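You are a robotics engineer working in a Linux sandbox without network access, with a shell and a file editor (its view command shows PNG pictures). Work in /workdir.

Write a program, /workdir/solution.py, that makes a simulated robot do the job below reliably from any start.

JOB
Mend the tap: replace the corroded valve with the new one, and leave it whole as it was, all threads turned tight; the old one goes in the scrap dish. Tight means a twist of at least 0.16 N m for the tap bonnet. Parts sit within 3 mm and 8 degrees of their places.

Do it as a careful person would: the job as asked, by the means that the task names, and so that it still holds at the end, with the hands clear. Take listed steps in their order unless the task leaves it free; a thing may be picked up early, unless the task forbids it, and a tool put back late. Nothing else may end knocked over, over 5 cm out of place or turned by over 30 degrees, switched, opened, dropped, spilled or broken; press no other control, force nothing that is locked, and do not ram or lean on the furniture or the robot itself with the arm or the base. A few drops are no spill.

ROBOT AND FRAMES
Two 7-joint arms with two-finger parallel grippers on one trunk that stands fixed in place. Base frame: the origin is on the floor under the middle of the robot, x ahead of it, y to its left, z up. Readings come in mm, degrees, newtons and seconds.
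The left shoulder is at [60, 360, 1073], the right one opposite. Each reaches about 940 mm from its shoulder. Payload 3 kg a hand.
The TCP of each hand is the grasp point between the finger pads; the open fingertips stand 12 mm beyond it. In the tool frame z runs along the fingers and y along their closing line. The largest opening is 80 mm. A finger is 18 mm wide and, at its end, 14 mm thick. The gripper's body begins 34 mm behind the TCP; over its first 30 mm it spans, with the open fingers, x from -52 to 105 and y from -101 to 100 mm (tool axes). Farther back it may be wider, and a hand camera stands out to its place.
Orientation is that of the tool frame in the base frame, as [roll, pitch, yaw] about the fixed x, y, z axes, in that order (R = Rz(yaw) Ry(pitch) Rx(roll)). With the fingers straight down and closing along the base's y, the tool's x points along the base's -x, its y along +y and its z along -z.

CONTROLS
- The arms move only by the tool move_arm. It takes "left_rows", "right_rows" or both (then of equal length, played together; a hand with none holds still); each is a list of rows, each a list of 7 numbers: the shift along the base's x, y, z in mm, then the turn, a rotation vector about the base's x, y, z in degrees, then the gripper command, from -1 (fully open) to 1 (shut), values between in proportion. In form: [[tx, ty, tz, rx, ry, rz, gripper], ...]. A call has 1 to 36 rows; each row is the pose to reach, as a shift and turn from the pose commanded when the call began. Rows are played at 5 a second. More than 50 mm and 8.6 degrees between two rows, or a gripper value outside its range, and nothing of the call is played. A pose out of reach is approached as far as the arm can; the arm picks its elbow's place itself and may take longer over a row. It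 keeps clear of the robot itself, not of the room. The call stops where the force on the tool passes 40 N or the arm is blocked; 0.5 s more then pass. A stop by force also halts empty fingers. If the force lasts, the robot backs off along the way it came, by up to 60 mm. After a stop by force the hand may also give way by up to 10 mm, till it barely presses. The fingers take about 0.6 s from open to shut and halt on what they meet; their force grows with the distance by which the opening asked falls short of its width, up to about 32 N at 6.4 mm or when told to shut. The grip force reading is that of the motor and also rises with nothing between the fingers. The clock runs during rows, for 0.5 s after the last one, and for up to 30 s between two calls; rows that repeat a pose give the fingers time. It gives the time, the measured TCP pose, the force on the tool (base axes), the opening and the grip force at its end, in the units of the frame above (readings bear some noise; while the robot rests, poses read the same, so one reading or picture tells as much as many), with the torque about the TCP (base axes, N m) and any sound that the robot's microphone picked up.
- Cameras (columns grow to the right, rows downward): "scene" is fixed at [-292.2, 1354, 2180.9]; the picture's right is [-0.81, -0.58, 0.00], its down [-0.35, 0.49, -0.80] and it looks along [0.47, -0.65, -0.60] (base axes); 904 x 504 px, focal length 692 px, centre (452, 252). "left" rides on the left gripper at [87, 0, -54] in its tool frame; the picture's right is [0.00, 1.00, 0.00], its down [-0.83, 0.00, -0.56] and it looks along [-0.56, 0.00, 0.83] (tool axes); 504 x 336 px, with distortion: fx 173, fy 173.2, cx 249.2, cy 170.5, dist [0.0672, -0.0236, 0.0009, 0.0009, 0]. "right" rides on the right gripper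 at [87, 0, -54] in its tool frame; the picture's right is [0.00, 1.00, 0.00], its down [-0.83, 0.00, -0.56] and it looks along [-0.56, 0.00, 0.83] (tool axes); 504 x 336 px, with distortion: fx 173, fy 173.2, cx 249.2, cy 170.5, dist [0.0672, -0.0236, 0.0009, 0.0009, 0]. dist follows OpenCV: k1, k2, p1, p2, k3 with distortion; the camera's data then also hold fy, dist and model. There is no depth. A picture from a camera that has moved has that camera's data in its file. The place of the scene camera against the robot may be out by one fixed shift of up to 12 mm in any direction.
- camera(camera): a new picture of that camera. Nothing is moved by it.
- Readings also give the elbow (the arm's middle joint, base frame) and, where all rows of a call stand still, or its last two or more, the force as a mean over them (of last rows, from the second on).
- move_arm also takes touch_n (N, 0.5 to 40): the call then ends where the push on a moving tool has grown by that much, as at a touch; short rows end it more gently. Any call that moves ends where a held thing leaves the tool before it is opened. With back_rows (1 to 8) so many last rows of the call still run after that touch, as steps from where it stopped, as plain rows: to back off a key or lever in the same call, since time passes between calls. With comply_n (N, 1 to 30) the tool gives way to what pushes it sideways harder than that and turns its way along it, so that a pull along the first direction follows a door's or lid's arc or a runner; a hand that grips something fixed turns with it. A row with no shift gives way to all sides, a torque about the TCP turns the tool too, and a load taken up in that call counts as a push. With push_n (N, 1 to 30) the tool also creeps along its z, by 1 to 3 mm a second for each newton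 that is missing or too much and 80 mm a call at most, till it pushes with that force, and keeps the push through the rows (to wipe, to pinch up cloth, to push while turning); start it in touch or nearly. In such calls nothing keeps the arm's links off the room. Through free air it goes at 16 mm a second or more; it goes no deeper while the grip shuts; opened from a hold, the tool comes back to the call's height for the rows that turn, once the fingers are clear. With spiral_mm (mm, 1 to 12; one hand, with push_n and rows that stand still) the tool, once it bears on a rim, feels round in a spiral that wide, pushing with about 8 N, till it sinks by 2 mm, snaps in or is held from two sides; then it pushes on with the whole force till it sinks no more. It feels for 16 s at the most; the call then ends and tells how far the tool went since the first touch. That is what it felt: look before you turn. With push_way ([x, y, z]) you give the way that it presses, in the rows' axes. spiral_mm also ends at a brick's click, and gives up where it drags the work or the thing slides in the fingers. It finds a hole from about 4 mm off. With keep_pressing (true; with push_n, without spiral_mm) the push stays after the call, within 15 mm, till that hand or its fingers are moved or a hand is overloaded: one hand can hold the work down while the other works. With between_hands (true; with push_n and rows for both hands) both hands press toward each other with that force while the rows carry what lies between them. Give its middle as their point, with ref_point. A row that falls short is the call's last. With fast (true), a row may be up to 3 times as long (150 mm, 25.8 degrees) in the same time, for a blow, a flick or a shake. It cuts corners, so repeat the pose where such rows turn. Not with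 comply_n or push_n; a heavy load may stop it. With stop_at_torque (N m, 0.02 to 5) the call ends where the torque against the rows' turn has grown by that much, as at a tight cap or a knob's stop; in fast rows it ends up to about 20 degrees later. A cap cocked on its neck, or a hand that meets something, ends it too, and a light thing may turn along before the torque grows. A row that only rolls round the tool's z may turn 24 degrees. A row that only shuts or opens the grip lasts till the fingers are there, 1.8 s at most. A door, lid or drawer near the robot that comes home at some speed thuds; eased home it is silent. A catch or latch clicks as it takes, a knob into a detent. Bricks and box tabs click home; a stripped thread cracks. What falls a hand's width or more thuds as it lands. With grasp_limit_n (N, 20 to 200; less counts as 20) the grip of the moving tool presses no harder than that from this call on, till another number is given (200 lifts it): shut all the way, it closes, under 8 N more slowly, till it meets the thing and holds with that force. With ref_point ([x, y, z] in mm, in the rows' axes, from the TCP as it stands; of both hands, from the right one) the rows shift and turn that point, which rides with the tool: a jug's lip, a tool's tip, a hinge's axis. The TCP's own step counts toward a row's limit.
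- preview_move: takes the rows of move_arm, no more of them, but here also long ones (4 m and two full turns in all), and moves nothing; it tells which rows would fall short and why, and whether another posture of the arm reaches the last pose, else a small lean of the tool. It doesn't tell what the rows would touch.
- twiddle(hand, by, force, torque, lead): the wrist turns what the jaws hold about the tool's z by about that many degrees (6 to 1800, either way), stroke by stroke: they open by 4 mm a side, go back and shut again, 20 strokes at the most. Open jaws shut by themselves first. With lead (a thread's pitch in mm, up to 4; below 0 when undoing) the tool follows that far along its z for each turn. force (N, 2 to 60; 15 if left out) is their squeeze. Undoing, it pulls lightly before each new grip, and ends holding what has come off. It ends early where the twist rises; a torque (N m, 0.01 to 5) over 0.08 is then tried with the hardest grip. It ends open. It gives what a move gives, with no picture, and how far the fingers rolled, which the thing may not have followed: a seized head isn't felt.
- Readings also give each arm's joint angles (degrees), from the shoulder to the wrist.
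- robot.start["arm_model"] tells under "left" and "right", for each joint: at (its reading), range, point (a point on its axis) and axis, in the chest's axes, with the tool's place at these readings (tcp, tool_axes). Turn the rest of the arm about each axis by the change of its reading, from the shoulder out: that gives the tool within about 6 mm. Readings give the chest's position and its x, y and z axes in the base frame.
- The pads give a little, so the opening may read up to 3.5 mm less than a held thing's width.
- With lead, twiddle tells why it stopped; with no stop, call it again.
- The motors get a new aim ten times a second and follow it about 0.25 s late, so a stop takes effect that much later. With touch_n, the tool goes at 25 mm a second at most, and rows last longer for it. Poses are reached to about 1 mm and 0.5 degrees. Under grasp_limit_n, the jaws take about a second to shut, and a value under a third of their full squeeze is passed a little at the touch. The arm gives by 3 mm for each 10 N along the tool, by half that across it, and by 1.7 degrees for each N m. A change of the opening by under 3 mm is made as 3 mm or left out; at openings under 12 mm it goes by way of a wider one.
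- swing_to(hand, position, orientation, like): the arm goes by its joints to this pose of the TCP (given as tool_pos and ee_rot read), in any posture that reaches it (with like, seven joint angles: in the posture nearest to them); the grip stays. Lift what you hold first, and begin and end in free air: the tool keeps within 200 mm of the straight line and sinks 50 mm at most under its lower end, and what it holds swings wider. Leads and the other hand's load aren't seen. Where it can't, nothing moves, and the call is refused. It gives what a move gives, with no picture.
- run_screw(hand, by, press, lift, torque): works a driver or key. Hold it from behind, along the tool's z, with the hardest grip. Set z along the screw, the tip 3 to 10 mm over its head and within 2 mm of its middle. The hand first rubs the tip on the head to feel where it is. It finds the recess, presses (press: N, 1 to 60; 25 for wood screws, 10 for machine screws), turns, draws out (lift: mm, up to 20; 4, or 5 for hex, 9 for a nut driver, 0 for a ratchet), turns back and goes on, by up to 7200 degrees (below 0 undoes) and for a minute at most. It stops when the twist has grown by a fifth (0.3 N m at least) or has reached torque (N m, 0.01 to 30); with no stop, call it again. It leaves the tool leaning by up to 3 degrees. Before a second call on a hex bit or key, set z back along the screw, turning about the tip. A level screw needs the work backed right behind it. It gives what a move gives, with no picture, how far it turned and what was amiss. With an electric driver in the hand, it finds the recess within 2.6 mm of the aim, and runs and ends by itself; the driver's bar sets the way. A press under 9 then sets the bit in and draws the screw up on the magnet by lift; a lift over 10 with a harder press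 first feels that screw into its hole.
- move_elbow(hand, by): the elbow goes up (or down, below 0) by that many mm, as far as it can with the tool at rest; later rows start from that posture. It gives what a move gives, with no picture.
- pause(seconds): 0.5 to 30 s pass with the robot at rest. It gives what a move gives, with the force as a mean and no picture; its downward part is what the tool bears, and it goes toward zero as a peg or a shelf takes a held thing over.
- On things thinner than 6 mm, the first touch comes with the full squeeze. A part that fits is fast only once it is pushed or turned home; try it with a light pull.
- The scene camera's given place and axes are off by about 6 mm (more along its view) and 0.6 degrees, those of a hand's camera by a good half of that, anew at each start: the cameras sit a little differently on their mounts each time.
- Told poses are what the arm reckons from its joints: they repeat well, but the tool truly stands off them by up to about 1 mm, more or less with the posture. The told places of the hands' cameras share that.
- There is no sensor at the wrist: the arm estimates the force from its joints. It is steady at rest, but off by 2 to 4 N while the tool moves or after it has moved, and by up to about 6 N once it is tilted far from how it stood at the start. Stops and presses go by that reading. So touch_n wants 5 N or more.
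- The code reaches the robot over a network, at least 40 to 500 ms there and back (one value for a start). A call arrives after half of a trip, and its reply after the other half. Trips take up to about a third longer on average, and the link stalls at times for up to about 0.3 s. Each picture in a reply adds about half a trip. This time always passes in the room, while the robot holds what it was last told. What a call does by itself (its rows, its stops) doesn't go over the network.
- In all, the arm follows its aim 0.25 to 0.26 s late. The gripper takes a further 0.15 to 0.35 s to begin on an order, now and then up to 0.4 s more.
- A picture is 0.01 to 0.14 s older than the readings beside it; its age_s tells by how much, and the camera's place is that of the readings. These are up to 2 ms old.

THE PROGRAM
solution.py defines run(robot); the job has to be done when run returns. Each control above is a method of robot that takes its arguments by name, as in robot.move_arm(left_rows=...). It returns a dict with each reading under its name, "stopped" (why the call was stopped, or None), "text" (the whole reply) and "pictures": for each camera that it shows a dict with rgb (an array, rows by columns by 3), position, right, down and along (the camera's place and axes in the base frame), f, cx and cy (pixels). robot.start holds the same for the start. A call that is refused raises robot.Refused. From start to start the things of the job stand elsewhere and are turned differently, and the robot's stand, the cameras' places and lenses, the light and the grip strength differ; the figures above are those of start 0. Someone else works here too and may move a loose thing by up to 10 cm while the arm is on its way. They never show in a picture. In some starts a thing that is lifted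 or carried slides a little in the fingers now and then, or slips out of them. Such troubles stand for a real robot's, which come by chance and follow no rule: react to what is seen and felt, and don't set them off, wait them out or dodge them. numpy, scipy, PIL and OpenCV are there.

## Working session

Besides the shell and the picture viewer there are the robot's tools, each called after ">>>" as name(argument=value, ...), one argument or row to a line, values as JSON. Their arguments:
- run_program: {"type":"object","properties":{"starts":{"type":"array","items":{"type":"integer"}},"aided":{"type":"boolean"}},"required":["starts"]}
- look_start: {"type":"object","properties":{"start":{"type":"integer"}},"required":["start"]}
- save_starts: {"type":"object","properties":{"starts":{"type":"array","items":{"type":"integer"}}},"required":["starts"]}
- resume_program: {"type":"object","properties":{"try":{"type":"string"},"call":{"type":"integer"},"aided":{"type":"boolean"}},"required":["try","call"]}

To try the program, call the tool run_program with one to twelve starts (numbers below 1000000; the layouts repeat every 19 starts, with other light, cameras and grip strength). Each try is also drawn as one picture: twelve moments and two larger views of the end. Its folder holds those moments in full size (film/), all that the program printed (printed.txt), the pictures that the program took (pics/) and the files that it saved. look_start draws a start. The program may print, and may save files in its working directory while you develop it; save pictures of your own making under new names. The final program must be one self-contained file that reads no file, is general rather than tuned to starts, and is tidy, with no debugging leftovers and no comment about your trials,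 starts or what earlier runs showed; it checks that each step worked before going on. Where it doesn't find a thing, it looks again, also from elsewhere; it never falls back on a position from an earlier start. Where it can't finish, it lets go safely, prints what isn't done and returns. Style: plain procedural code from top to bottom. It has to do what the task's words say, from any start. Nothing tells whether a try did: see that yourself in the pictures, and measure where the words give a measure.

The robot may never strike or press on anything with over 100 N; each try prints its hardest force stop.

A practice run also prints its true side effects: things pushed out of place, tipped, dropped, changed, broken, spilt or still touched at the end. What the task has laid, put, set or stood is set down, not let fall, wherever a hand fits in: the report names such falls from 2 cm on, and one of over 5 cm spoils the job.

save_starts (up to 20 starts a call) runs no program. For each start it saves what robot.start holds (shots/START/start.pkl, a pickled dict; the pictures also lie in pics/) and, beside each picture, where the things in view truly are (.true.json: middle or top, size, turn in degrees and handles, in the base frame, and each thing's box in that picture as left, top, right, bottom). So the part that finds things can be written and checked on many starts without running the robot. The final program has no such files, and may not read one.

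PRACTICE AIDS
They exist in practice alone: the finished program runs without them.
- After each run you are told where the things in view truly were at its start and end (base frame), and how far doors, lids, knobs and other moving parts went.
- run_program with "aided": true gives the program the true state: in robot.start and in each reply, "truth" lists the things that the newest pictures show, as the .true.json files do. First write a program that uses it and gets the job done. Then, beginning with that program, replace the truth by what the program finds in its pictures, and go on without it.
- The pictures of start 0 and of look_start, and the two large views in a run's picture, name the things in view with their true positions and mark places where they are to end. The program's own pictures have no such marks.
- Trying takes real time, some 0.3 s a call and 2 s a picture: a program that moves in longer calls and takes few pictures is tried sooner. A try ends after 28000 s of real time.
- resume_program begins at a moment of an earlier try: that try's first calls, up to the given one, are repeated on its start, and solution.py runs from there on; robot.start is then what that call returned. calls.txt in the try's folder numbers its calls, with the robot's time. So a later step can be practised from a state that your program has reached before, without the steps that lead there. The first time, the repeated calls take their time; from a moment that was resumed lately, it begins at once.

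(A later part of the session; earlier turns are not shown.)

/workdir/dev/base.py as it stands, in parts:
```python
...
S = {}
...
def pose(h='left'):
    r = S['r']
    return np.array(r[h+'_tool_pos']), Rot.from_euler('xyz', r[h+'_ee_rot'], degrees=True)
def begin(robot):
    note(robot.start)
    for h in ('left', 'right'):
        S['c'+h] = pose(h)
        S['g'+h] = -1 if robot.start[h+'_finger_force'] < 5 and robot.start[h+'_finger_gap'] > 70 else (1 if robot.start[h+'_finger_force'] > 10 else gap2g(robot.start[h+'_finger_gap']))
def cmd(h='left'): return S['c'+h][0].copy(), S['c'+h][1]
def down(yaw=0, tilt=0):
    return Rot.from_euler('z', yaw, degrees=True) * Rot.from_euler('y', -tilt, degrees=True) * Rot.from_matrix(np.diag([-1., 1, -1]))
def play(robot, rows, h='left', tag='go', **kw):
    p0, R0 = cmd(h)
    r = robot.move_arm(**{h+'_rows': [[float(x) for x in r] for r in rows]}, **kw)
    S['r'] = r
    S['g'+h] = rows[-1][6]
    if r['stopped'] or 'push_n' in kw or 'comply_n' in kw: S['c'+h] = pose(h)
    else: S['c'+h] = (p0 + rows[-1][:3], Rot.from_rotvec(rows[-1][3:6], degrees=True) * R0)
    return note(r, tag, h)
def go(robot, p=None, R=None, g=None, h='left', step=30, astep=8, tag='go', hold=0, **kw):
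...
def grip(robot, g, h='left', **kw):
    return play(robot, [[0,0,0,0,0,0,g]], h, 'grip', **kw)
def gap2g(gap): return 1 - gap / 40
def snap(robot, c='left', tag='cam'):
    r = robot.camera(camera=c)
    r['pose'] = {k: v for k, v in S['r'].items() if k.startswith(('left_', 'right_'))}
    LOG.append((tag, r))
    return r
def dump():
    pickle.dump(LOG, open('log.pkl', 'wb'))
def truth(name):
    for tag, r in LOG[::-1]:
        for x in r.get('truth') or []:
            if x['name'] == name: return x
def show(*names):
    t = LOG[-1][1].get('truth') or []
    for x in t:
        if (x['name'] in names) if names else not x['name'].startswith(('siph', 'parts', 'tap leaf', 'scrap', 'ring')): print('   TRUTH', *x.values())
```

```bash
cd /workdir; cut -c1-230 runs/013_start7/printed.txt | grep -v 'gap 7\|gap 80' | sed 's/\[52.0, 36.0, 64.0\]//; s/err \[[^]]*\]//; s/pos \[[^]]*\]//; s/\[680.0, 140.0, 84..0\]//' | tr '\n' '#' | sed 's/# *TRUTH tap bonnet//g' | tr '#' '\n'
```

```text
        t 325.0  err  rot [179.9, -0.1, 30.1] F [1.9, -1.4, 0.3] T [-0.06, -0.08, 0.04] gap 11.8 34.4 
grip    t 331.1   rot [-179.9, -0.2, -150.1] F [1.1, -1.9, 0.2] T [-0.08, -0.07, -0.03] gap 11.8 34.0 
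step    t 332.2   rot [-179.9, -0.2, -154.0] F [2.4, -1.5, 0.1] T [-0.08, 0.04, 0.03] gap 11.7 33.8    -154.0 0 [810.0, 874.0]
step    t 333.3   rot [-179.9, -0.2, -158.0] F [1.9, -2.2, -0.7] T [0.05, -0.02, 0.01] gap 11.7 33.9    -158.0 0 [810.0, 874.0]
step    t 334.4   rot [-179.9, -0.2, -162.0] F [1.5, -2.4, -1.1] T [-0.01, 0.04, 0.03] gap 11.7 33.9    -162.0 0 [810.0, 874.0]
step    t 335.5   rot [-179.9, -0.2, -166.1] F [1.2, -1.5, -0.5] T [0.0, 0.0, 0.04] gap 11.7 33.9    -166.0 0 [810.0, 874.0]
step    t 336.6   rot [-179.9, -0.2, -170.0] F [1.3, -1.6, -0.1] T [-0.06, 0.04, 0.08] gap 11.7 34.1    -170.0 0 [810.0, 874.0]
step    t 337.7   rot [-179.9, -0.2, -173.9] F [0.4, -2.3, -0.6] T [-0.03, 0.02, -0.06] gap 11.7 34.0    -174.0 0 [810.0, 874.0]
step    t 338.8   rot [-179.9, -0.2, -177.9] F [2.3, -1.8, -0.4] T [-0.03, 0.13, -0.04] gap 11.7 33.9    -178.0 0 [810.0, 874.0]
step    t 339.8   rot [-179.9, -0.2, 178.2] F [-0.2, 0.4, 1.1] T [-0.19, -0.07, -0.03] gap 11.7 34.0    178.0 0 [810.0, 874.0]
step    t 340.9   rot [-179.9, -0.2, 174.1] F [-0.8, 0.4, -0.2] T [-0.14, -0.07, -0.03] gap 11.7 34.3    174.0 0 [810.0, 874.0]
step    t 342.0   rot [-179.9, -0.2, 170.2] F [-0.1, 1.0, 0.1] T [-0.12, -0.01, 0.03] gap 11.7 34.2    170.0 0 [810.0, 874.0]
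step    t 343.1   rot [-179.9, -0.2, 166.2] F [-1.1, 0.4, -0.7] T [-0.12, -0.17, 0.11] gap 11.7 33.9    166.0 0 [810.0, 874.0]
step    t 344.2   rot [-179.9, -0.2, 162.0] F [-0.5, 1.2, 0.7] T [-0.19, -0.03, -0.02] gap 11.7 33.9    162.0 0 [810.0, 874.0]
step    t 345.3   rot [-179.9, -0.2, 158.0] F [-0.6, 0.2, 0.1] T [-0.05, -0.1, -0.05] gap 11.7 33.9    158.0 0 [810.0, 874.0]
step    t 346.4   rot [-179.9, -0.2, 154.1] F [-1.1, 0.7, 0.0] T [-0.14, -0.16, 0.03] gap 11.7 33.7    154.0 0 [810.0, 874.0]
step    t 347.6   rot [-179.9, -0.2, 150.2] F [-0.3, 0.3, -0.2] T [-0.02, 0.02, -0.17] gap 11.7 33.8    150.0 0 [810.0, 874.0]
step    t 348.6   rot [-179.9, -0.2, 146.1] F [-1.0, 0.8, 0.1] T [-0.11, -0.12, -0.03] gap 11.7 34.2    146.0 0 [810.0, 874.0]
step    t 349.7   rot [-179.9, -0.2, 142.2] F [-1.7, 0.1, 0.5] T [-0.05, -0.15, -0.05] gap 11.7 34.3    142.0 0 [810.0, 874.0]
step    t 350.8   rot [-179.9, -0.2, 138.0] F [0.3, 2.0, 0.3] T [-0.27, -0.01, 0.02] gap 11.7 33.9    138.0 0 [810.0, 874.0]
step    t 351.9   rot [-179.9, -0.2, 134.1] F [0.3, 1.2, 0.8] T [-0.14, 0.02, 0.04] gap 11.7 33.8    134.0 0 [810.0, 874.0]
step    t 353.0   rot [-179.9, -0.2, 130.0] F [-0.6, 0.8, -0.7] T [-0.22, -0.04, -0.04] gap 11.7 34.0    130.0 0 [810.0, 874.0]
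step    t 354.1   rot [-179.9, -0.2, 126.2] F [-0.9, 0.0, -0.4] T [0.0, -0.08, -0.03] gap 11.7 34.0    126.0 0 [810.0, 874.0]
step    t 355.2   rot [-179.9, -0.2, 122.0] F [0.4, 1.7, 0.3] T [-0.15, -0.01, -0.03] gap 11.7 34.1    122.0 0 [810.0, 874.0]
step    t 356.3   rot [-179.9, -0.2, 118.2] F [0.1, 1.4, -0.1] T [-0.21, -0.12, 0.02] gap 11.7 33.6    118.0 0 [810.0, 874.0]
step    t 357.4   rot [-179.9, -0.2, 114.3] F [-0.8, 0.2, -0.4] T [-0.18, -0.21, 0.06] gap 11.7 34.3    114.0 0 [810.0, 874.0]
step    t 358.5   rot [180.0, -0.2, 110.3] F [2.2, 2.0, -0.3] T [-0.17, -0.23, 0.2] gap 11.7 34.0    110.0 0 [810.0, 874.0]
step    t 359.6   rot [-180.0, -0.2, 106.2] F [3.3, 1.1, 0.4] T [0.04, 0.13, 0.11] gap 11.7 34.2    106.0 0 [810.0, 874.0]
step    t 360.7   rot [180.0, -0.2, 102.4] F [0.9, -0.2, -0.8] T [0.04, -0.18, 0.26] gap 11.7 34.2    102.0 0 [810.0, 874.0]
step    t 361.8   rot [-180.0, -0.2, 98.7] F [1.5, 0.1, 0.5] T [0.02, -0.15, 0.3] gap 11.7 33.9    99.0 0 [810.0, 874.0]
step    t 362.9   rot [-180.0, -0.2, 94.6] F [2.1, 1.0, -0.6] T [-0.03, -0.14, 0.32] gap 11.7 33.8    95.0 0 [810.0, 874.0]
step    t 364.0   rot [180.0, -0.2, 90.7] F [3.2, 0.7, 0.1] T [-0.01, 0.0, 0.31] gap 11.7 34.2    91.0 0 [810.0, 874.0]
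step    t 365.1   rot [179.9, -0.2, 87.5] F [2.2, -0.2, 0.3] T [-0.03, -0.17, 0.82] gap 12.2 34.0    90.0 0 [810.0, 874.0]
step    t 366.2   rot [179.9, -0.2, 83.3] F [2.6, 0.9, -0.7] T [-0.19, -0.03, 0.74] gap 13.5 33.6    90.0 0 [810.0, 874.0]
step    t 367.3   rot [179.9, -0.2, 79.6] F [3.5, 0.8, -0.3] T [-0.08, -0.04, 0.74] gap 14.8 34.2    90.0 0 [810.0, 874.0]
step    t 368.4   rot [179.9, -0.2, 75.7] F [2.9, 0.6, -1.3] T [-0.05, -0.04, 0.86] gap 16.2 34.1    90.0 0 [810.0, 874.0]
step    t 369.4   rot [179.9, -0.2, 71.6] F [1.9, 0.2, -0.7] T [-0.02, -0.11, 0.94] gap 17.8 34.1    90.0 0 [810.0, 874.0]
step    t 370.6   rot [179.9, -0.2, 68.2] F [3.6, 2.3, -0.3] T [-0.15, 0.01, 1.04] gap 19.2 34.4    90.0 0 [810.0, 874.0]
step    t 371.6   rot [179.8, -0.1, 64.4] F [1.6, 2.0, -0.8] T [-0.15, -0.15, 1.11] gap 21.0 33.7    90.0 0 [810.0, 874.0]
step    t 372.7   rot [179.9, -0.1, 60.4] F [1.0, 3.0, -0.3] T [-0.14, -0.03, 1.3] gap 23.0 34.1    90.0 0 [810.0, 874.0]
step    t 373.8   rot [179.9, -0.1, 56.6] F [2.8, 0.1, 0.6] T [-0.12, -0.09, 1.58] gap 25.1 34.2    90.0 0 [810.0, 874.0]
step    t 374.9   rot [179.9, 0.0, 53.3] F [4.2, 1.5, -0.1] T [-0.18, 0.0, 1.64] gap 27.2 33.8    90.0 0 [810.0, 874.0]
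step    t 376.0   rot [179.9, 0.0, 49.9] F [2.8, 1.5, 0.9] T [-0.11, -0.06, 1.9] gap 29.5 34.1    90.0 0 [810.0, 874.0]
step    t 377.1   rot [179.9, 0.0, 46.3] F [2.0, 0.9, 0.3] T [-0.07, -0.02, 2.42] gap 32.2 33.6    90.0 0 [810.0, 874.0]
```

```bash
cd /workdir; cat > dev/vis.py <<'EOF'
import numpy as np, cv2, pickle, glob, json
from scipy.spatial.transform import Rotation as Rot
def axes(pic): return np.array([pic['right'], pic['down'], pic['along']], float)
def project(pic, P):
    q = (np.asarray(P, float) - pic['position']) @ axes(pic).T
    z = np.maximum(q[..., 2], 1e-3)
    x, y = q[..., 0] / z, q[..., 1] / z
    if 'dist' in pic:
        k1, k2, p1, p2, k3 = pic['dist']
        r2 = x*x + y*y
        rr = np.minimum(r2, 3.2)
        k = 1 + rr*(k1 + rr*(k2 + rr*k3))
        x, y = x*k + 2*p1*x*y + p2*(r2 + 2*x*x), y*k + p1*(r2 + 2*y*y) + 2*p2*x*y
    return np.stack([pic['f']*x + pic['cx'], pic.get('fy', pic['f'])*y + pic['cy']], -1)
def ortho(pic, c, half, res, z):
    xs = np.arange(-half, half, res)
    X, Y = np.meshgrid(c[0] - xs, c[1] - xs, indexing='ij')
    uv = project(pic, np.stack([X, Y, np.full_like(X, z)], -1)).astype(np.float32)
    return cv2.remap(pic['rgb'], uv[..., 0], uv[..., 1], cv2.INTER_LINEAR)
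def logpics(run, cam='left'):
    L = pickle.load(open(f'/workdir/runs/{run}/log.pkl', 'rb'))
    out = []
    for tag, r in L:
        if cam in (r.get('pictures') or {}):
            p = dict(r['pictures'][cam]); p['pose'] = r.get('pose', r); p['truth'] = r.get('truth'); p['tag'] = tag
            out.append(p)
    return out
def start(s): return pickle.load(open(f'/workdir/shots/{s}/start.pkl', 'rb'))
def save(name, ims, n):
    h = max(i.shape[0] for i in ims); w = max(i.shape[1] for i in ims)
    M = np.zeros((h*((len(ims)+n-1)//n), w*n, 3), np.uint8)
    for k, i in enumerate(ims):
        if i.ndim == 2: i = np.dstack([i]*3)
        M[h*(k//n):h*(k//n)+i.shape[0], w*(k%n):w*(k%n)+i.shape[1]] = i
    cv2.imwrite(f'/workdir/pics/{name}.png', M[..., ::-1])
EOF
cat > dev/t1.py <<'EOF'
from vis import *
ps = logpics('008_start7')
ims=[]
for z,k in ((746,5),(749,6),(812,5),(815,6)):
    o = ortho(ps[k], (680,140), 125, 0.25, z)[300:700]
    for i in range(0,1000,40):
        o[:, i+20] = o[:, i+20]//2+ (60 if i!=480 else 120)
    for i in range(0,400,40): o[i] = o[i]//2+(60 if i!=200 else 120)
    ims.append(o)
save('a', ims, 2)
for p in ps[:8]:
    R = Rot.from_euler('xyz', p['pose']['left_ee_rot'], degrees=True)
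    print(np.round(R.inv().apply(p['position']-np.array(p['pose']['left_tool_pos'])),2), np.round(R.inv().apply(p['along']),4), p['age_s'])
EOF
cd dev; python3 t1.py
```

```text
[ 87.2    1.01 -53.4 ] [-0.5625  0.0016  0.8268] 0.051
[ 87.38  -0.6  -53.39] [-0.5612  0.0019  0.8277] 0.047
[ 8.709e+01  3.000e-02 -5.335e+01] [-5.601e-01 -4.000e-04  8.284e-01] 0.033
[ 87.3   -0.27 -53.2 ] [-5.598e-01 -6.000e-04  8.287e-01] 0.031
[ 8.74e+01  3.00e-02 -5.33e+01] [-5.597e-01 -4.000e-04  8.287e-01] 0.042
[ 87.59  -0.37 -52.95] [-5.609e-01 -3.000e-04  8.278e-01] 0.029
[ 87.49   0.14 -53.45] [-0.5612  0.0013  0.8277] 0.048
[ 87.1   -0.29 -53.73] [-5.593e-01 -2.000e-04  8.289e-01] 0.025
```

View /workdir/pics/a.png

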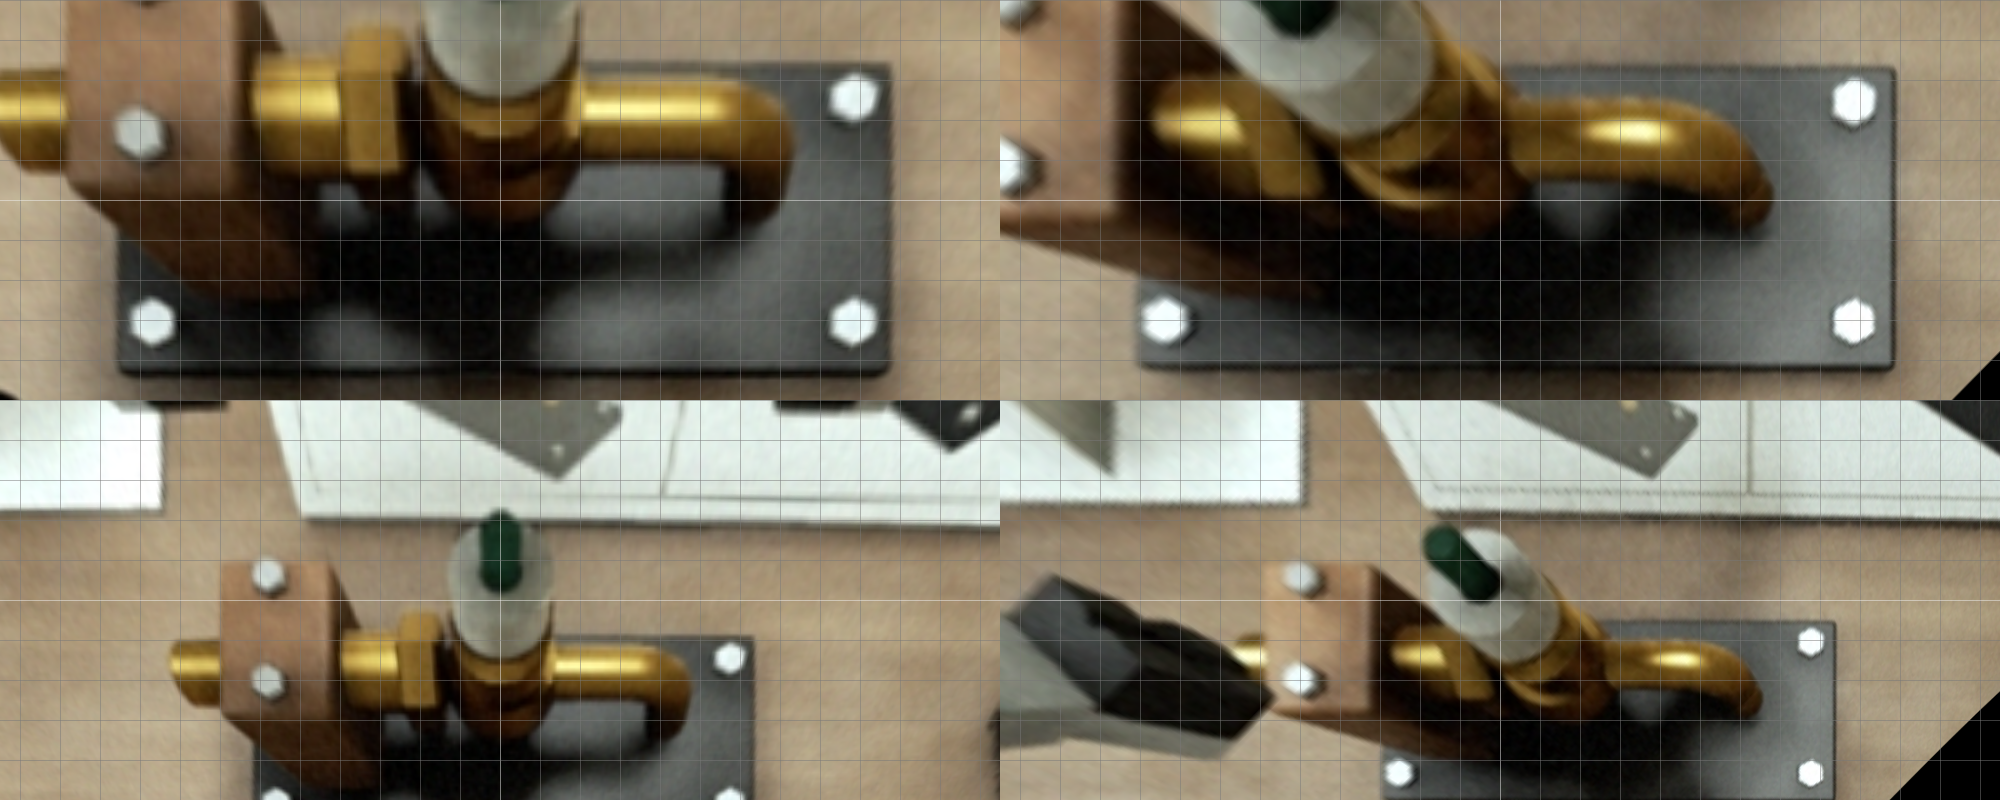

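```bash
cd /workdir/dev; cat > t2.py <<'EOF'
from vis import *
from scipy.optimize import least_squares
def patch(pic, P, half, res):
    xs = np.arange(-half, half+res/2, res)
    X, Y = np.meshgrid(P[0]+xs, P[1]+xs, indexing='ij')
    uv = project(pic, np.stack([X, Y, np.full_like(X, P[2])], -1)).astype(np.float32)
    h, w = pic['rgb'].shape[:2]
    if uv[...,0].min()<1 or uv[...,1].min()<1 or uv[...,0].max()>w-2 or uv[...,1].max()>h-2: return None
    return cv2.remap(pic['rgb'].astype(np.float32), uv[...,0], uv[...,1], cv2.INTER_CUBIC)
def bolt(pic, P, rad, reach):
    res=.5; ro = rad+3
    im = patch(pic, P, ro+reach, res)
    if im is None: return None
    g = im[...,2]
    xs = np.arange(-ro, ro+res/2, res); r = np.hypot(*np.meshgrid(xs, xs))
    T = np.clip((rad - r)/2+.5, 0, 1).astype(np.float32)
    m = cv2.matchTemplate(g, T, cv2.TM_CCOEFF_NORMED, mask=(r<=ro).astype(np.float32))
    i, j = np.unravel_index(m.argmax(), m.shape)
    if min(i,j)==0 or max(i,j)==len(m)-1 or m[i,j]<.85: return None
    di = (m[i+1,j]-m[i-1,j])/2/(2*m[i,j]-m[i+1,j]-m[i-1,j]); dj=(m[i,j+1]-m[i,j-1])/2/(2*m[i,j]-m[i,j+1]-m[i,j-1])
    return project(pic, P+[(i+di)*res-reach, (j+dj)*res-reach, 0]), m[i,j]
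def mounted(pic, m):
    A = axes(pic)
    B = Rot.from_rotvec(m[3:], degrees=True).as_matrix().T @ A
    return dict(pic, position=pic['position']+m[:3]@A, right=B[0], down=B[1], along=B[2])
sets=[(logpics('003_start5'), (630,140)), (sum([logpics(f'{r}_start7') for r in ('008','009','010')],[]), (680,140))]
def geom(g): return np.array([[-g[0],-g[1],g[2]],[-g[0],g[1],g[2]],[g[0],-g[1],g[2]],[g[0],g[1],g[2]],[-g[3],g[4],g[5]],[g[3],g[4],g[5]]])
x=np.r_[27.5,86,749,13,56,825,np.zeros(12)]
for it,reach in enumerate([7,3,2]):
    obs=[]
    for s,(ps,c) in enumerate(sets):
        for k,p in enumerate(ps):
            q=mounted(p,x[6+6*s:12+6*s])
            for b,P in enumerate(geom(x)+[*c,0]):
                if np.linalg.norm(P-q['position'])>300: continue
                f=bolt(q,P,5.3 if b<4 else 4.2,reach)
                if f: obs.append((s,k,b,f[0],f[1]))
    def res(x):
        return np.concatenate([project(mounted(sets[s][0][k],x[6+6*s:12+6*s]), geom(x)[b]+[*sets[s][1],0])-uv for s,k,b,uv,_ in obs])
    r=least_squares(res,x,loss='soft_l1',f_scale=.3); x=r.x
    print(len(obs),np.round(x,2),np.sqrt(np.mean(r.fun**2)))
e=r.fun.reshape(-1,2)
for s in (0,1):
  for k in sorted({o[1] for o in obs if o[0]==s}):
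    print(s,k,' '.join(f"{o[2]}:{d[0]:+.2f},{d[1]:+.2f}({o[4]:.2f})" for o,d in zip(obs,e) if o[:2]==(s,k)))
EOF
python3 t2.py
```

```text
92 [ 2.7970e+01  8.7940e+01  7.5134e+02  1.3860e+01  6.1860e+01  8.1178e+02
  4.7600e+00 -2.6900e+00  2.6500e+00 -3.0000e-02 -1.9000e-01 -9.0000e-02
 -9.6000e-01  5.3200e+00 -3.7600e+00  1.7000e-01  3.6000e-01  9.0000e-02] 0.6255180306117204
136 [ 2.8050e+01  8.8100e+01  7.5128e+02  1.4110e+01  6.1890e+01  8.1135e+02
  4.1400e+00 -1.3900e+00  2.4700e+00  3.6000e-01 -8.0000e-02  4.0000e-02
 -1.7000e-01  5.7000e+00 -3.9400e+00  3.1000e-01  1.5000e-01  4.0000e-02] 0.3879768184057574
138 [ 2.8050e+01  8.8070e+01  7.5128e+02  1.4120e+01  6.1860e+01  8.1138e+02
  4.1700e+00 -1.3300e+00  2.5100e+00  3.7000e-01 -9.0000e-02  4.0000e-02
 -2.7000e-01  5.6200e+00 -3.9200e+00  2.8000e-01  1.8000e-01  5.0000e-02] 0.3910534005282982
0 1 4:+0.01,-0.10(0.96) 5:-0.07,+0.20(0.96)
0 2 0:-0.45,-0.48(0.97) 1:+0.10,-0.27(0.96) 2:-0.55,-0.08(0.96) 4:+0.21,-0.76(0.97) 5:+0.12,-0.47(0.95)
0 3 0:+0.51,-1.23(0.98) 1:+0.64,+0.09(0.95) 2:+0.23,-1.05(0.98) 4:+0.58,-0.48(0.92) 5:-0.01,+0.02(0.89)
0 4 0:-0.31,+0.85(0.94) 1:-0.25,+0.12(0.97) 3:-0.28,-0.01(0.96)
0 5 1:+0.20,+0.35(0.96) 3:-0.10,+0.52(0.98) 4:-0.57,+0.14(0.95) 5:-0.05,+0.05(0.93)
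0 6 1:+0.27,+0.57(0.97) 3:+0.06,+0.50(0.98) 4:-0.25,+0.42(0.94) 5:+0.23,+0.11(0.92)
0 7 1:-0.08,+0.14(0.97) 3:-0.27,+0.07(0.97) 4:-0.64,-0.06(0.94) 5:-0.08,+0.00(0.93)
0 8 0:+1.12,-1.14(0.98) 2:+0.79,-1.13(0.97)
1 0 0:-0.77,-0.48(0.98) 2:-0.66,-0.72(0.95)
1 1 1:+0.62,+0.84(0.91) 4:+0.30,-0.39(0.91)
1 4 0:-0.06,-0.02(0.96) 1:+0.52,+0.14(0.96) 4:-0.02,-0.41(0.91)
1 5 0:+0.24,+0.37(0.98) 1:-0.03,+0.49(0.98) 2:+0.14,+0.31(0.98) 4:-0.15,+0.10(0.93) 5:+0.14,+0.04(0.90)
1 6 0:-0.58,-0.08(0.96) 1:-0.55,-0.18(0.96) 2:-0.54,-0.20(0.97) 4:-0.92,-0.88(0.90) 5:-0.85,-0.64(0.88)
1 7 0:+0.34,-0.45(0.95) 1:-0.34,-0.35(0.95) 2:+0.24,+0.30(0.86)
1 8 0:-0.20,-0.09(0.93) 1:-0.06,+0.02(0.98) 2:-0.07,+0.08(0.95) 4:+0.35,+0.20(0.90)
1 9 0:-0.25,-0.10(0.93) 1:-0.14,+0.04(0.98) 2:-0.08,+0.13(0.95) 4:+0.30,+0.28(0.91)
1 10 0:-0.24,-0.15(0.92) 1:-0.15,-0.01(0.98) 2:+0.00,+0.06(0.96) 4:+0.43,+0.16(0.90)
1 11 0:-0.53,-0.04(0.95) 1:-0.47,-0.06(0.98) 2:-0.31,+0.23(0.95) 4:-0.57,+0.62(0.85) 5:-0.44,-0.55(0.85)
1 12 0:-0.19,-0.06(0.94) 1:-0.09,-0.14(0.98) 2:-0.03,-0.01(0.97) 4:+0.02,+0.03(0.94)
1 13 0:-0.20,-0.15(0.94) 1:-0.07,-0.24(0.97) 2:-0.04,-0.05(0.97) 4:+0.23,-0.11(0.93)
1 14 0:+0.09,+0.19(0.98) 1:-0.13,+0.28(0.98) 2:+0.10,+0.23(0.98) 4:-0.03,-0.24(0.96) 5:-0.09,-0.16(0.89)
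1 17 1:-0.22,+0.76(0.85)
1 18 0:+0.46,-0.08(0.97) 1:+0.19,-0.01(0.98) 2:+0.25,+0.10(0.96) 4:+0.32,+0.43(0.86)
1 19 0:+0.46,-0.13(0.96) 1:+0.24,-0.03(0.98) 2:+0.28,+0.06(0.96) 4:+0.03,+0.40(0.89) 5:-0.01,-0.41(0.86)
1 20 0:+0.14,+0.48(0.98) 1:-0.01,+0.35(0.98) 2:+0.01,+0.29(0.98) 4:-0.18,+0.10(0.96) 5:-0.08,+0.03(0.91)
1 21 0:-0.48,-0.22(0.93) 1:-0.08,+0.28(0.97) 2:+0.19,+0.22(0.97) 4:-0.34,-0.28(0.95)
1 22 0:-0.93,+0.16(0.94) 2:-0.54,+0.55(0.89)
1 23 0:-0.05,+0.33(0.97) 2:+0.13,+0.49(0.97)
1 24 0:-0.06,+0.49(0.88) 1:+0.53,+0.47(0.94)
1 25 0:+0.37,-0.16(0.92)
1 26 0:-0.06,+0.12(0.87)
1 28 0:+0.61,-0.06(0.98) 1:+0.26,+0.27(0.98) 2:+0.29,+0.03(0.97) 4:-0.19,+0.45(0.85) 5:+0.17,-0.23(0.86)
1 29 0:+0.36,-0.23(0.97) 1:+0.15,+0.16(0.97) 2:+0.26,+0.11(0.95) 4:+0.24,+0.66(0.92)
1 30 0:+0.53,+0.01(0.98) 1:-0.04,+0.34(0.98) 2:+0.22,-0.08(0.98) 4:-0.38,-0.28(0.93) 5:-0.06,-0.29(0.92)
1 31 0:+0.72,-0.09(0.98) 1:+0.38,+0.19(0.97) 2:+0.45,-0.04(0.97) 4:-0.08,-0.29(0.94) 5:+0.24,-0.47(0.88)
1 32 0:+0.28,-0.39(0.97) 1:-0.20,-0.05(0.98) 2:+0.31,-0.25(0.97) 4:+0.26,+0.05(0.88)
1 33 0:+0.72,+0.18(0.98) 1:+0.34,+0.44(0.98) 2:+0.49,+0.13(0.98) 4:+0.03,-0.13(0.94) 5:+0.20,-0.04(0.91)
1 34 0:-0.96,-0.61(0.95) 2:-0.80,-0.63(0.95)
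1 35 0:-1.17,-0.62(0.96) 2:-0.88,-0.86(0.96)
```

```bash
cd /workdir; sed -n '110,141p' runs/010_start7/calls.txt | tr '\n' ';'; cat > dev/e8.py <<'EOF'
def run(robot):
    begin(robot)
    c = np.array([680., 140.])
    def trial(name, z0, z1, offs):
        for o in offs:
            go(robot, [*(c+o), z0], hold=4)
            a = truth(name)['centre']
            go(robot, [*(c+o), z1], touch_n=6, step=3, tag='set')
            print('OFFSET', o, a, '->', truth(name)['centre'], truth(name)['tilt'], pose()[0], S['r']['left_wrist_force'], S['r']['stopped'] and 'stop')
            go(robot, [*cmd()[0][:2], z0])
    try:
        trial('new valve', 854, 838, [(1.2,0),(2,0),(3,0),(4,0),(-2,0),(-3,0),(0,2),(0,-3)])
        go(robot, [*c, 854], hold=3)
        go(robot, [*c, 826], touch_n=6, step=3, tag='set'); show('new valve')
        grip(robot, gap2g(40)); go(robot, [*c, 880])
        go(robot, [581, 389, 880]); go(robot, [581, 389, 763], hold=3); grip(robot, 1)
        go(robot, [581, 389, 880]); go(robot, [*c, 880]); snap(robot)
        trial('guide bush', 868, 829, [(1.2,0),(2,0),(3,0),(-2,0),(0,2),(0,-3)])
        go(robot, [*c, 868], hold=3)
        go(robot, [*c, 826], touch_n=6, step=3, tag='set'); show('guide bush', 'new valve')
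        grip(robot, gap2g(50)); go(robot, [*c, 880])
        go(robot, [600, 240, 880]); go(robot, [600, 240, 798], hold=3); grip(robot, 1)
        go(robot, [600, 240, 920]); go(robot, [*c, 920], down(-90)); snap(robot)
        trial('tap bonnet', 892, 870, [(2,0),(3,0),(4,0),(0,2),(0,3),(0,4)])
    finally:
        dump()
EOF
cat dev/base.py dev/e8.py > solution.py
```

```text
110 166.4 s move_arm;111 166.6 s camera;112 168.2 s move_arm;113 170.1 s move_arm;114 171.8 s move_arm;115 172.0 s camera;116 175.4 s move_arm;117 175.6 s camera;118 177.0 s move_arm;119 178.1 s move_arm;120 178.2 s camera;121 180.8 s move_arm;122 182.9 s move_arm;123 184.2 s move_arm;124 185.7 s move_arm;125 188.2 s move_arm;126 189.9 s move_arm;127 190.1 s camera;128 194.9 s move_arm;129 195.1 s camera;130 196.5 s move_arm;131 197.6 s move_arm;132 197.8 s camera;133 199.6 s move_arm;134 201.4 s move_arm;135 202.9 s move_arm;136 204.6 s move_arm;137 207.7 s move_arm;138 209.4 s move_arm;139 209.6 s camera;140 214.0 s move_arm;141 214.2 s camera;
```

>>> resume_program(
  try="010_start7",
  call=114,
  aided=true,
)

```text
start 7: the program ran to its end; ended at 289 s after 80 calls; force stops 0; side effects: ct bonnet is still touched; picture: runs/014_start7/film.png
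truly, at the start (base frame, mm): new valve middle [535.0, 99.0, 762.0], turned -25.0 degrees; tap bonnet middle [680.0, 140.0, 842.0], turned -90.0 degrees; scrap top [647.0, -111.0, 744.0], turned -171.0 degrees; scrap dish middle [647.0, -111.0, 751.0], turned -171.0 degrees
truly, at the end (base frame, mm): guide bush middle [680.0, 139.0, 820.0], turned -90.0 degrees; tap bonnet middle [679.0, 145.0, 866.0], turned -90.0 degrees; corroded valve middle [653.0, -92.0, 766.0], turned -90.0 degrees; scrap top [647.0, -111.0, 744.0], turned -171.0 degrees; tap leaflet middle [863.0, 10.0, 873.0], turned -91.0 degrees; scrap dish middle [647.0, -111.0, 751.0], turned -171.0 degrees; siphon leaflet middle [871.0, 490.0, 873.0], turned 90.0 degrees
much as was asked; the commanded pose now lies on the row's line, as far along as the tool got"]
OFFSET (4, 0) [684.0, 140.0, 865.0] -> [684.0, 140.0, 862.0] 0 [684.3 140.  888.3] [-0.4, -0.8, 1.6] stop
go      t 277.3 pos [684.1, 139.9, 891.3] err [-0.2 -0.1 -0.7] rot [-179.9, -0.2, 90.3] F [-0.5, -0.7, -1.6] T [0.01, -0.01, -0.11] gap 11.9 34.0 
go      t 279.0 pos [679.9, 141.8, 891.8] err [-0.1 -0.2 -0.2] rot [-179.9, -0.2, 90.3] F [-0.3, 1.0, -1.0] T [-0.11, -0.13, -0.04] gap 11.9 33.8 
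set     t 280.4 pos [680.1, 141.5, 888.2] err [0. 0. 0.] rot [-179.9, -0.2, 90.3] F [-0.4, 0.5, 0.6] T [-0.05, -0.09, 0.03] gap 11.9 34.0 stopped in r
      ["stopped in row 4 (left hand): the force on the tool changed by as much as was asked; the commanded pose now lies on the row's line, as far along as the tool got"]
OFFSET (0, 2) [680.0, 142.0, 866.0] -> [680.0, 142.0, 862.0] 0 [680.1 141.5 888.2] [-0.4, 0.5, 0.6] stop
go      t 281.3 pos [680.0, 141.9, 892.1] err [-0.1  0.4  0.1] rot [-179.9, -0.2, 90.3] F [-0.5, 0.2, -1.8] T [-0.05, -0.07, -0.09] gap 11.9 34.3 
go      t 283.0 pos [679.9, 143.4, 892.5] err [-0.1  0.4  0.5] rot [-179.9, -0.2, 90.3] F [-0.6, -0.2, -1.4] T [0.0, -0.17, 0.0] gap 11.9 33.6 
set     t 284.3 pos [680.3, 143.4, 888.3] err [0. 0. 0.] rot [-179.9, -0.2, 90.3] F [0.2, 0.9, 1.8] T [-0.08, -0.03, 0.15] gap 11.9 33.9 stopped in r
      ["stopped in row 3 (left hand): the force on the tool changed by as much as was asked; the commanded pose now lies on the row's line, as far along as the tool got"]
OFFSET (0, 3) [680.0, 144.0, 866.0] -> [680.0, 144.0, 862.0] 0 [680.3 143.4 888.3] [0.2, 0.9, 1.8] stop
go      t 285.2 pos [680.3, 143.5, 891.9] err [ 0.   0.1 -0.1] rot [-179.9, -0.2, 90.3] F [-1.2, 1.0, -1.5] T [-0.08, -0.15, -0.07] gap 11.9 33.9 
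go      t 286.9 pos [679.9, 144.3, 891.7] err [-0.1  0.3 -0.3] rot [-179.9, -0.2, 90.3] F [-0.7, 0.2, -1.6] T [0.0, -0.16, -0.05] gap 11.9 33.7 
set     t 288.2 pos [679.6, 143.9, 888.3] err [0. 0. 0.] rot [-179.9, -0.2, 90.3] F [0.9, 0.4, 0.4] T [-0.05, 0.13, 0.12] gap 11.9 34.2 stopped in r
      ["stopped in row 3 (left hand): the force on the tool changed by as much as was asked; the commanded pose now lies on the row's line, as far along as the tool got"]
OFFSET (0, 4) [680.0, 145.0, 865.0] -> [679.0, 144.0, 862.0] 0 [679.6 143.9 888.3] [0.9, 0.4, 0.4] stop
go      t 289.1 pos [679.6, 144.1, 892.3] err [0.  0.2 0.3] rot [-179.9, -0.2, 90.3] F [-0.4, 0.7, -1.5] T [-0.11, -0.09, -0.05] gap 11.9 34.2
```

```bash
cd /workdir; grep 'OFFSET\|TRUTH\|Error\|stops so' runs/014_start7/printed.txt | cut -c1-200
```

```text
OFFSET (1.2, 0) [681.0, 140.0, 844.0] -> [681.0, 139.0, 839.0] 0 [681.3 139.3 849.7] [-1.0, 0.8, 0.8] stop
OFFSET (2, 0) [682.0, 141.0, 843.0] -> [682.0, 140.0, 840.0] 0 [682.2 140.4 850.1] [-0.8, 0.8, 0.4] stop
OFFSET (3, 0) [683.0, 140.0, 844.0] -> [683.0, 140.0, 840.0] 0 [683.  139.6 850. ] [-0.8, 0.2, 0.8] stop
OFFSET (4, 0) [684.0, 140.0, 844.0] -> [684.0, 140.0, 840.0] 0 [683.9 140.4 850.3] [-0.4, 1.3, 0.8] stop
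OFFSET (-2, 0) [677.0, 140.0, 844.0] -> [677.0, 140.0, 840.0] 0 [677.7 140.  850.1] [0.3, -0.5, 1.5] stop
OFFSET (-3, 0) [677.0, 140.0, 844.0] -> [677.0, 140.0, 840.0] 0 [677.6 140.3 850.3] [-1.2, 1.4, 0.7] stop
OFFSET (0, 2) [679.0, 142.0, 843.0] -> [679.0, 142.0, 840.0] 0 [679.3 141.9 849.9] [-2.0, -0.6, 1.2] stop
OFFSET (0, -3) [680.0, 137.0, 843.0] -> [680.0, 137.0, 840.0] 0 [680.2 136.9 850.2] [0.1, 0.7, 1.6] stop
   TRUTH new valve [680.0, 140.0, 820.0] [17.0, 17.0, 44.0] -24.0 0 [798.0, 842.0]
OFFSET (1.2, 0) [681.0, 140.0, 855.0] -> [681.0, 140.0, 828.0] 0 [680.6 139.9 840.3] [-0.2, 0.5, 1.3] stop
OFFSET (2, 0) [682.0, 140.0, 855.0] -> [683.0, 140.0, 851.0] 0 [682.5 140.1 864.4] [0.4, -1.0, 1.1] stop
OFFSET (3, 0) [683.0, 140.0, 854.0] -> [683.0, 140.0, 851.0] 0 [682.8 140.  864.3] [-0.4, 0.7, -0.4] stop
OFFSET (-2, 0) [678.0, 140.0, 855.0] -> [678.0, 140.0, 852.0] 0 [678.1 140.1 864.5] [0.1, 0.6, 2.1] stop
OFFSET (0, 2) [680.0, 142.0, 855.0] -> [680.0, 141.0, 851.0] 0 [679.9 141.4 864.1] [-0.3, -0.4, 0.6] stop
OFFSET (0, -3) [680.0, 138.0, 855.0] -> [680.0, 138.0, 828.0] 0 [680.  137.9 840.2] [-0.5, 1.2, 1.9] stop
   TRUTH new valve [680.0, 140.0, 820.0] [17.0, 17.0, 44.0] -21.0 0 [798.0, 842.0]
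   TRUTH guide bush [680.0, 140.0, 821.0] [24.0, 24.0, 19.0] -90.0 0 [811.0, 830.0]
OFFSET (2, 0) [682.0, 141.0, 866.0] -> [682.0, 141.0, 862.0] 0 [682.  140.3 888.3] [-0.4, -0.9, 0.8] stop
OFFSET (3, 0) [683.0, 141.0, 865.0] -> [683.0, 141.0, 862.0] 0 [683.  140.3 888.3] [-0.5, -0.2, 0.4] stop
OFFSET (4, 0) [684.0, 140.0, 865.0] -> [684.0, 140.0, 862.0] 0 [684.3 140.  888.3] [-0.4, -0.8, 1.6] stop
OFFSET (0, 2) [680.0, 142.0, 866.0] -> [680.0, 142.0, 862.0] 0 [680.1 141.5 888.2] [-0.4, 0.5, 0.6] stop
OFFSET (0, 3) [680.0, 144.0, 866.0] -> [680.0, 144.0, 862.0] 0 [680.3 143.4 888.3] [0.2, 0.9, 1.8] stop
OFFSET (0, 4) [680.0, 145.0, 865.0] -> [679.0, 144.0, 862.0] 0 [679.6 143.9 888.3] [0.9, 0.4, 0.4] stop
```

```bash
cd /workdir; python3 - <<'EOF'
s=open('dev/e8.py').read()
s=s.replace("""            go(robot, [*cmd()[0][:2], z0])""","""            t0 = S['r']['time']
            r = play(robot, [[0,0,0,0,0,0,1]]*2, tag='spiral', push_n=8, spiral_mm=5)
            print('OFFSET   spiral', round(r['time']-t0,1), truth(name)['centre'], truth(name)['tilt'], pose()[0], r['left_wrist_force'], r['stopped'], [l for l in r['text'].split('\\n') if not l.startswith(('left', 'right', 'chest', 'time'))])
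            go(robot, [*cmd()[0][:2], z0])""")
s=s.replace("[(1.2,0),(2,0),(3,0),(4,0),(-2,0),(-3,0),(0,2),(0,-3)]","[(2,0),(-3,0),(0,2),(2.5,-2.5)]")
s=s.replace("[(1.2,0),(2,0),(3,0),(-2,0),(0,2),(0,-3)]","[(1.2,0),(2,0),(-3,0),(0,2.5)]")
s=s.replace("[(2,0),(3,0),(4,0),(0,2),(0,3),(0,4)]","[(2,0),(0,3),(-2.5,-2.5)]")
open('dev/e8.py','w').write(s)
EOF
cat dev/base.py dev/e8.py > solution.py
```

```text
(no output)
```

>>> resume_program(
  try="010_start7",
  call=114,
  aided=true,
)

```text
start 7: the program ran to its end; ended at 361 s after 64 calls; force stops 0; side effects: ct bonnet is still touched; picture: runs/015_start7/film.png
truly, at the start (base frame, mm): new valve middle [535.0, 99.0, 762.0], turned -25.0 degrees; tap bonnet middle [680.0, 140.0, 842.0], turned -90.0 degrees; scrap top [647.0, -111.0, 744.0], turned -171.0 degrees; scrap dish middle [647.0, -111.0, 751.0], turned -171.0 degrees
truly, at the end (base frame, mm): new valve middle [742.0, 125.0, 747.0], turned -99.0 degrees; guide bush middle [682.0, 140.0, 840.0], turned -97.0 degrees; tap bonnet middle [680.0, 140.0, 864.0], turned -93.0 degrees; corroded valve middle [653.0, -92.0, 766.0], turned -90.0 degrees; scrap top [647.0, -111.0, 744.0], turned -171.0 degrees; tap leaflet middle [863.0, 10.0, 873.0], turned -91.0 degrees; scrap dish middle [647.0, -111.0, 751.0], turned -171.0 degrees; siphon leaflet middle [871.0, 490.0, 873.0], turned 90.0 degrees
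rr [ 0.3  0.1 -0.3] rot [177.3, -0.3, 89.9] F [-0.7, 0.4, -0.8] T [-0.1, -0.05, 0.05] gap 11.9 33.8 
set     t 329.4 pos [680.2, 142.9, 876.9] err [0. 0. 0.] rot [177.4, -0.3, 89.9] F [-0.1, -0.6, 0.6] T [-0.02, 0.05, 0.14] gap 11.9 34.0 stopped in r
      ["stopped in row 8 (left hand): the force on the tool changed by as much as was asked; the commanded pose now lies on the row's line, as far along as the tool got"]
OFFSET (0, 3) [681.0, 144.0, 866.0] -> [681.0, 144.0, 851.0] 3 [680.2 142.9 876.9] [-0.1, -0.6, 0.6] stop
spiral  t 346.7 pos [680.1, 139.8, 874.2] err [0. 0. 0.] rot [179.9, -1.3, 86.8] F [-22.4, 1.9, 7.6] T [-0.41, -0.18, 0.04] gap 11.8 33.9 
      ['the left tool went since the first touch: [-0.2, -3.2, -2.4]']
OFFSET   spiral 17.3 [680.0, 140.0, 848.0] 0 [680.1 139.8 874.2] [-22.4, 1.9, 7.6] None ['the left tool went since the first touch: [-0.2, -3.2, -2.4]']
go      t 347.6 pos [687.3, 142.6, 889.9] err [ 7.2  2.8 -2.1] rot [179.7, -1.6, 87.0] F [-0.1, 1.2, 0.9] T [-0.2, 0.04, -0.08] gap 11.8 34.0 
go      t 349.2 pos [684.8, 139.4, 889.5] err [ 7.3  1.9 -2.5] rot [179.8, -1.6, 86.9] F [0.0, 0.7, -1.2] T [-0.15, 0.03, 0.06] gap 11.7 33.6 
set     t 351.4 pos [684.5, 139.4, 876.5] err [0. 0. 0.] rot [179.8, -1.6, 86.9] F [-0.5, 0.6, 0.7] T [-0.16, 0.04, 0.18] gap 11.7 34.0 stopped in r
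      ["stopped in row 7 (left hand): the force on the tool changed by as much as was asked; the commanded pose now lies on the row's line, as far along as the tool got"]
OFFSET (-2.5, -2.5) [685.0, 140.0, 863.0] -> [684.0, 140.0, 850.0] 0 [684.5 139.4 876.5] [-0.5, 0.6, 0.7] stop
spiral  t 360.3 pos [680.3, 139.8, 874.6] err [0. 0. 0.] rot [179.7, -1.1, 87.1] F [0.1, 0.0, -0.7] T [-0.04, -0.08, 0.04] gap 11.7 33.7 stopped in r
      ['the left tool went since the first touch: [-4.4, 0.5, -1.9]', 'stopped in row 2 (left hand): it sank and bears again, or is held from two sides; the commanded pose is now the measured one']
OFFSET   spiral 8.9 [680.0, 140.0, 848.0] 0 [680.3 139.8 874.6] [0.1, 0.0, -0.7] stopped in row 2 (left hand): it sank and bears again, or is held from two sides; the commanded pose is now the measured one ['the left tool went since the first touch: [-4.4, 0.5, -1.9]', 'stopped in row 2 (left hand): it sank and bears again, or is held from two sides; the commanded pose is now the measured one']
go      t 361.2 pos [680.2, 139.5, 894.1] err [-0.1 -0.3  2.1] rot [179.5, -1.1, 87.1] F [-0.8, 0.8, -0.7] T [-0.17, -0.03, -0.07] gap 11.7 34.2
```

```bash
cd /workdir; grep 'OFFSET\|TRUTH\|Error\|stops so' runs/015_start7/printed.txt | cut -c1-420
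```

```text
OFFSET (2, 0) [682.0, 140.0, 844.0] -> [682.0, 140.0, 840.0] 0 [681.9 139.4 850.2] [-0.9, 1.1, 1.5] stop
OFFSET   spiral 4.4 [680.0, 139.0, 820.0] 0 [680.6 139.3 830.2] [-1.1, 0.9, 1.8] stopped in row 2 (left hand): it sank and bears again, or is held from two sides; the commanded pose is now the measured one ['the left tool went since the first touch: [-1.3, -0.3, -19.8]', 'stopped in row 2 (left hand): it sank and bears again, or is held from two sides; the commanded pose is now the measured one']
OFFSET (-3, 0) [677.0, 140.0, 844.0] -> [677.0, 140.0, 840.0] 0 [676.8 140.3 850.1] [-0.4, -0.2, 1.2] stop
OFFSET   spiral 8.7 [680.0, 140.0, 820.0] 3 [681.4 139.2 830.1] [-1.0, 0.3, 2.9] stopped in row 2 (left hand): it sank and bears again, or is held from two sides; the commanded pose is now the measured one ['the left tool went since the first touch: [4.5, -0.8, -20.0]', 'stopped in row 2 (left hand): it sank and bears again, or is held from two sides; the commanded pose is now the measured one']
OFFSET (0, 2) [679.0, 142.0, 844.0] -> [679.0, 143.0, 840.0] 3 [680.2 142.4 850. ] [-0.3, -0.2, 0.0] stop
OFFSET   spiral 9.0 [681.0, 140.0, 821.0] 4 [682.7 140.5 830. ] [-0.9, 1.3, 1.2] stopped in row 2 (left hand): it sank and bears again, or is held from two sides; the commanded pose is now the measured one ['the left tool went since the first touch: [2.5, -2.0, -19.8]', 'stopped in row 2 (left hand): it sank and bears again, or is held from two sides; the commanded pose is now the measured one']
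OFFSET (2.5, -2.5) [681.0, 138.0, 844.0] -> [681.0, 138.0, 840.0] 4 [682.9 138.3 849.6] [-0.4, 0.0, 0.8] stop
OFFSET   spiral 5.2 [681.0, 139.0, 821.0] 4 [682.5 139.4 830.1] [-0.4, 0.5, 0.6] stopped in row 2 (left hand): it sank and bears again, or is held from two sides; the commanded pose is now the measured one ['the left tool went since the first touch: [-0.2, 1.4, -19.3]', 'stopped in row 2 (left hand): it sank and bears again, or is held from two sides; the commanded pose is now the measured one']
   TRUTH new valve [679.0, 140.0, 840.0] [17.0, 17.0, 44.0] -15.0 4 [817.0, 862.0]
OFFSET (1.2, 0) [681.0, 140.0, 854.0] -> [680.0, 140.0, 850.0] 0 [680.5 140.1 863.5] [-0.9, -0.1, -0.2] stop
OFFSET   spiral 15.1 [684.0, 140.0, 838.0] 5 [684.9 140.2 849.9] [-0.7, 0.6, 1.3] stopped in row 2 (left hand): it sank and bears again, or is held from two sides; the commanded pose is now the measured one ['the left tool went since the first touch: [2.8, 0.6, -3.5]', 'stopped in row 2 (left hand): it sank and bears again, or is held from two sides; the commanded pose is now the measured one']
OFFSET (2, 0) [681.0, 140.0, 856.0] -> [681.0, 140.0, 838.0] 4 [682.1 140.  850.7] [-0.3, -0.2, 2.0] stop
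OFFSET   spiral 17.3 [685.0, 147.0, 838.0] 3 [685.5 147.2 848.3] [-4.4, 1.1, 9.4] None ['the left tool went since the first touch: [2.8, 6.9, -1.6]']
OFFSET (-3, 0) [676.0, 140.0, 853.0] -> [676.0, 140.0, 839.0] 2 [677.  140.1 849.2] [-0.6, 1.2, 1.9] stop
OFFSET   spiral 10.1 [679.0, 140.0, 837.0] 3 [679.5 139.5 847.1] [-0.6, 0.7, 0.4] stopped in row 2 (left hand): it sank and bears again, or is held from two sides; the commanded pose is now the measured one ['the left tool went since the first touch: [2.2, -0.8, -1.8]', 'stopped in row 2 (left hand): it sank and bears again, or is held from two sides; the commanded pose is now the measured one']
OFFSET (0, 2.5) [680.0, 143.0, 857.0] -> [681.0, 143.0, 838.0] 3 [680.6 142.7 848.3] [-0.8, -0.5, 1.8] stop
OFFSET   spiral 7.7 [682.0, 140.0, 837.0] 2 [682.  139.9 847.3] [-2.3, 0.9, 1.6] stopped in row 2 (left hand): it sank and bears again, or is held from two sides; the commanded pose is now the measured one ['the left tool went since the first touch: [1.4, -2.5, -0.8]', 'stopped in row 2 (left hand): it sank and bears again, or is held from two sides; the commanded pose is now the measured one']
   TRUTH new valve [695.0, 140.0, 825.0] [17.0, 17.0, 44.0] 27.0 70 [808.0, 842.0]
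   TRUTH guide bush [680.0, 140.0, 837.0] [24.0, 24.0, 19.0] -69.0 2 [827.0, 847.0]
OFFSET (2, 0) [677.0, 139.0, 871.0] -> [682.0, 140.0, 864.0] 1 [682.1 140.  889.8] [-1.8, 0.1, 0.5] stop
OFFSET   spiral 5.4 [688.0, 139.0, 851.0] 3 [686.9 138.7 877.3] [1.0, 1.1, 1.3] stopped in row 2 (left hand): it sank and bears again, or is held from two sides; the commanded pose is now the measured one ['the left tool went since the first touch: [5.3, -1.0, -12.0]', 'stopped in row 2 (left hand): it sank and bears again, or is held from two sides; the commanded pose is now the measured one']
OFFSET (0, 3) [681.0, 144.0, 866.0] -> [681.0, 144.0, 851.0] 3 [680.2 142.9 876.9] [-0.1, -0.6, 0.6] stop
OFFSET   spiral 17.3 [680.0, 140.0, 848.0] 0 [680.1 139.8 874.2] [-22.4, 1.9, 7.6] None ['the left tool went since the first touch: [-0.2, -3.2, -2.4]']
OFFSET (-2.5, -2.5) [685.0, 140.0, 863.0] -> [684.0, 140.0, 850.0] 0 [684.5 139.4 876.5] [-0.5, 0.6, 0.7] stop
OFFSET   spiral 8.9 [680.0, 140.0, 848.0] 0 [680.3 139.8 874.6] [0.1, 0.0, -0.7] stopped in row 2 (left hand): it sank and bears again, or is held from two sides; the commanded pose is now the measured one ['the left tool went since the first touch: [-4.4, 0.5, -1.9]', 'stopped in row 2 (left hand): it sank and bears again, or is held from two sides; the commanded pose is now the measured one']
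```

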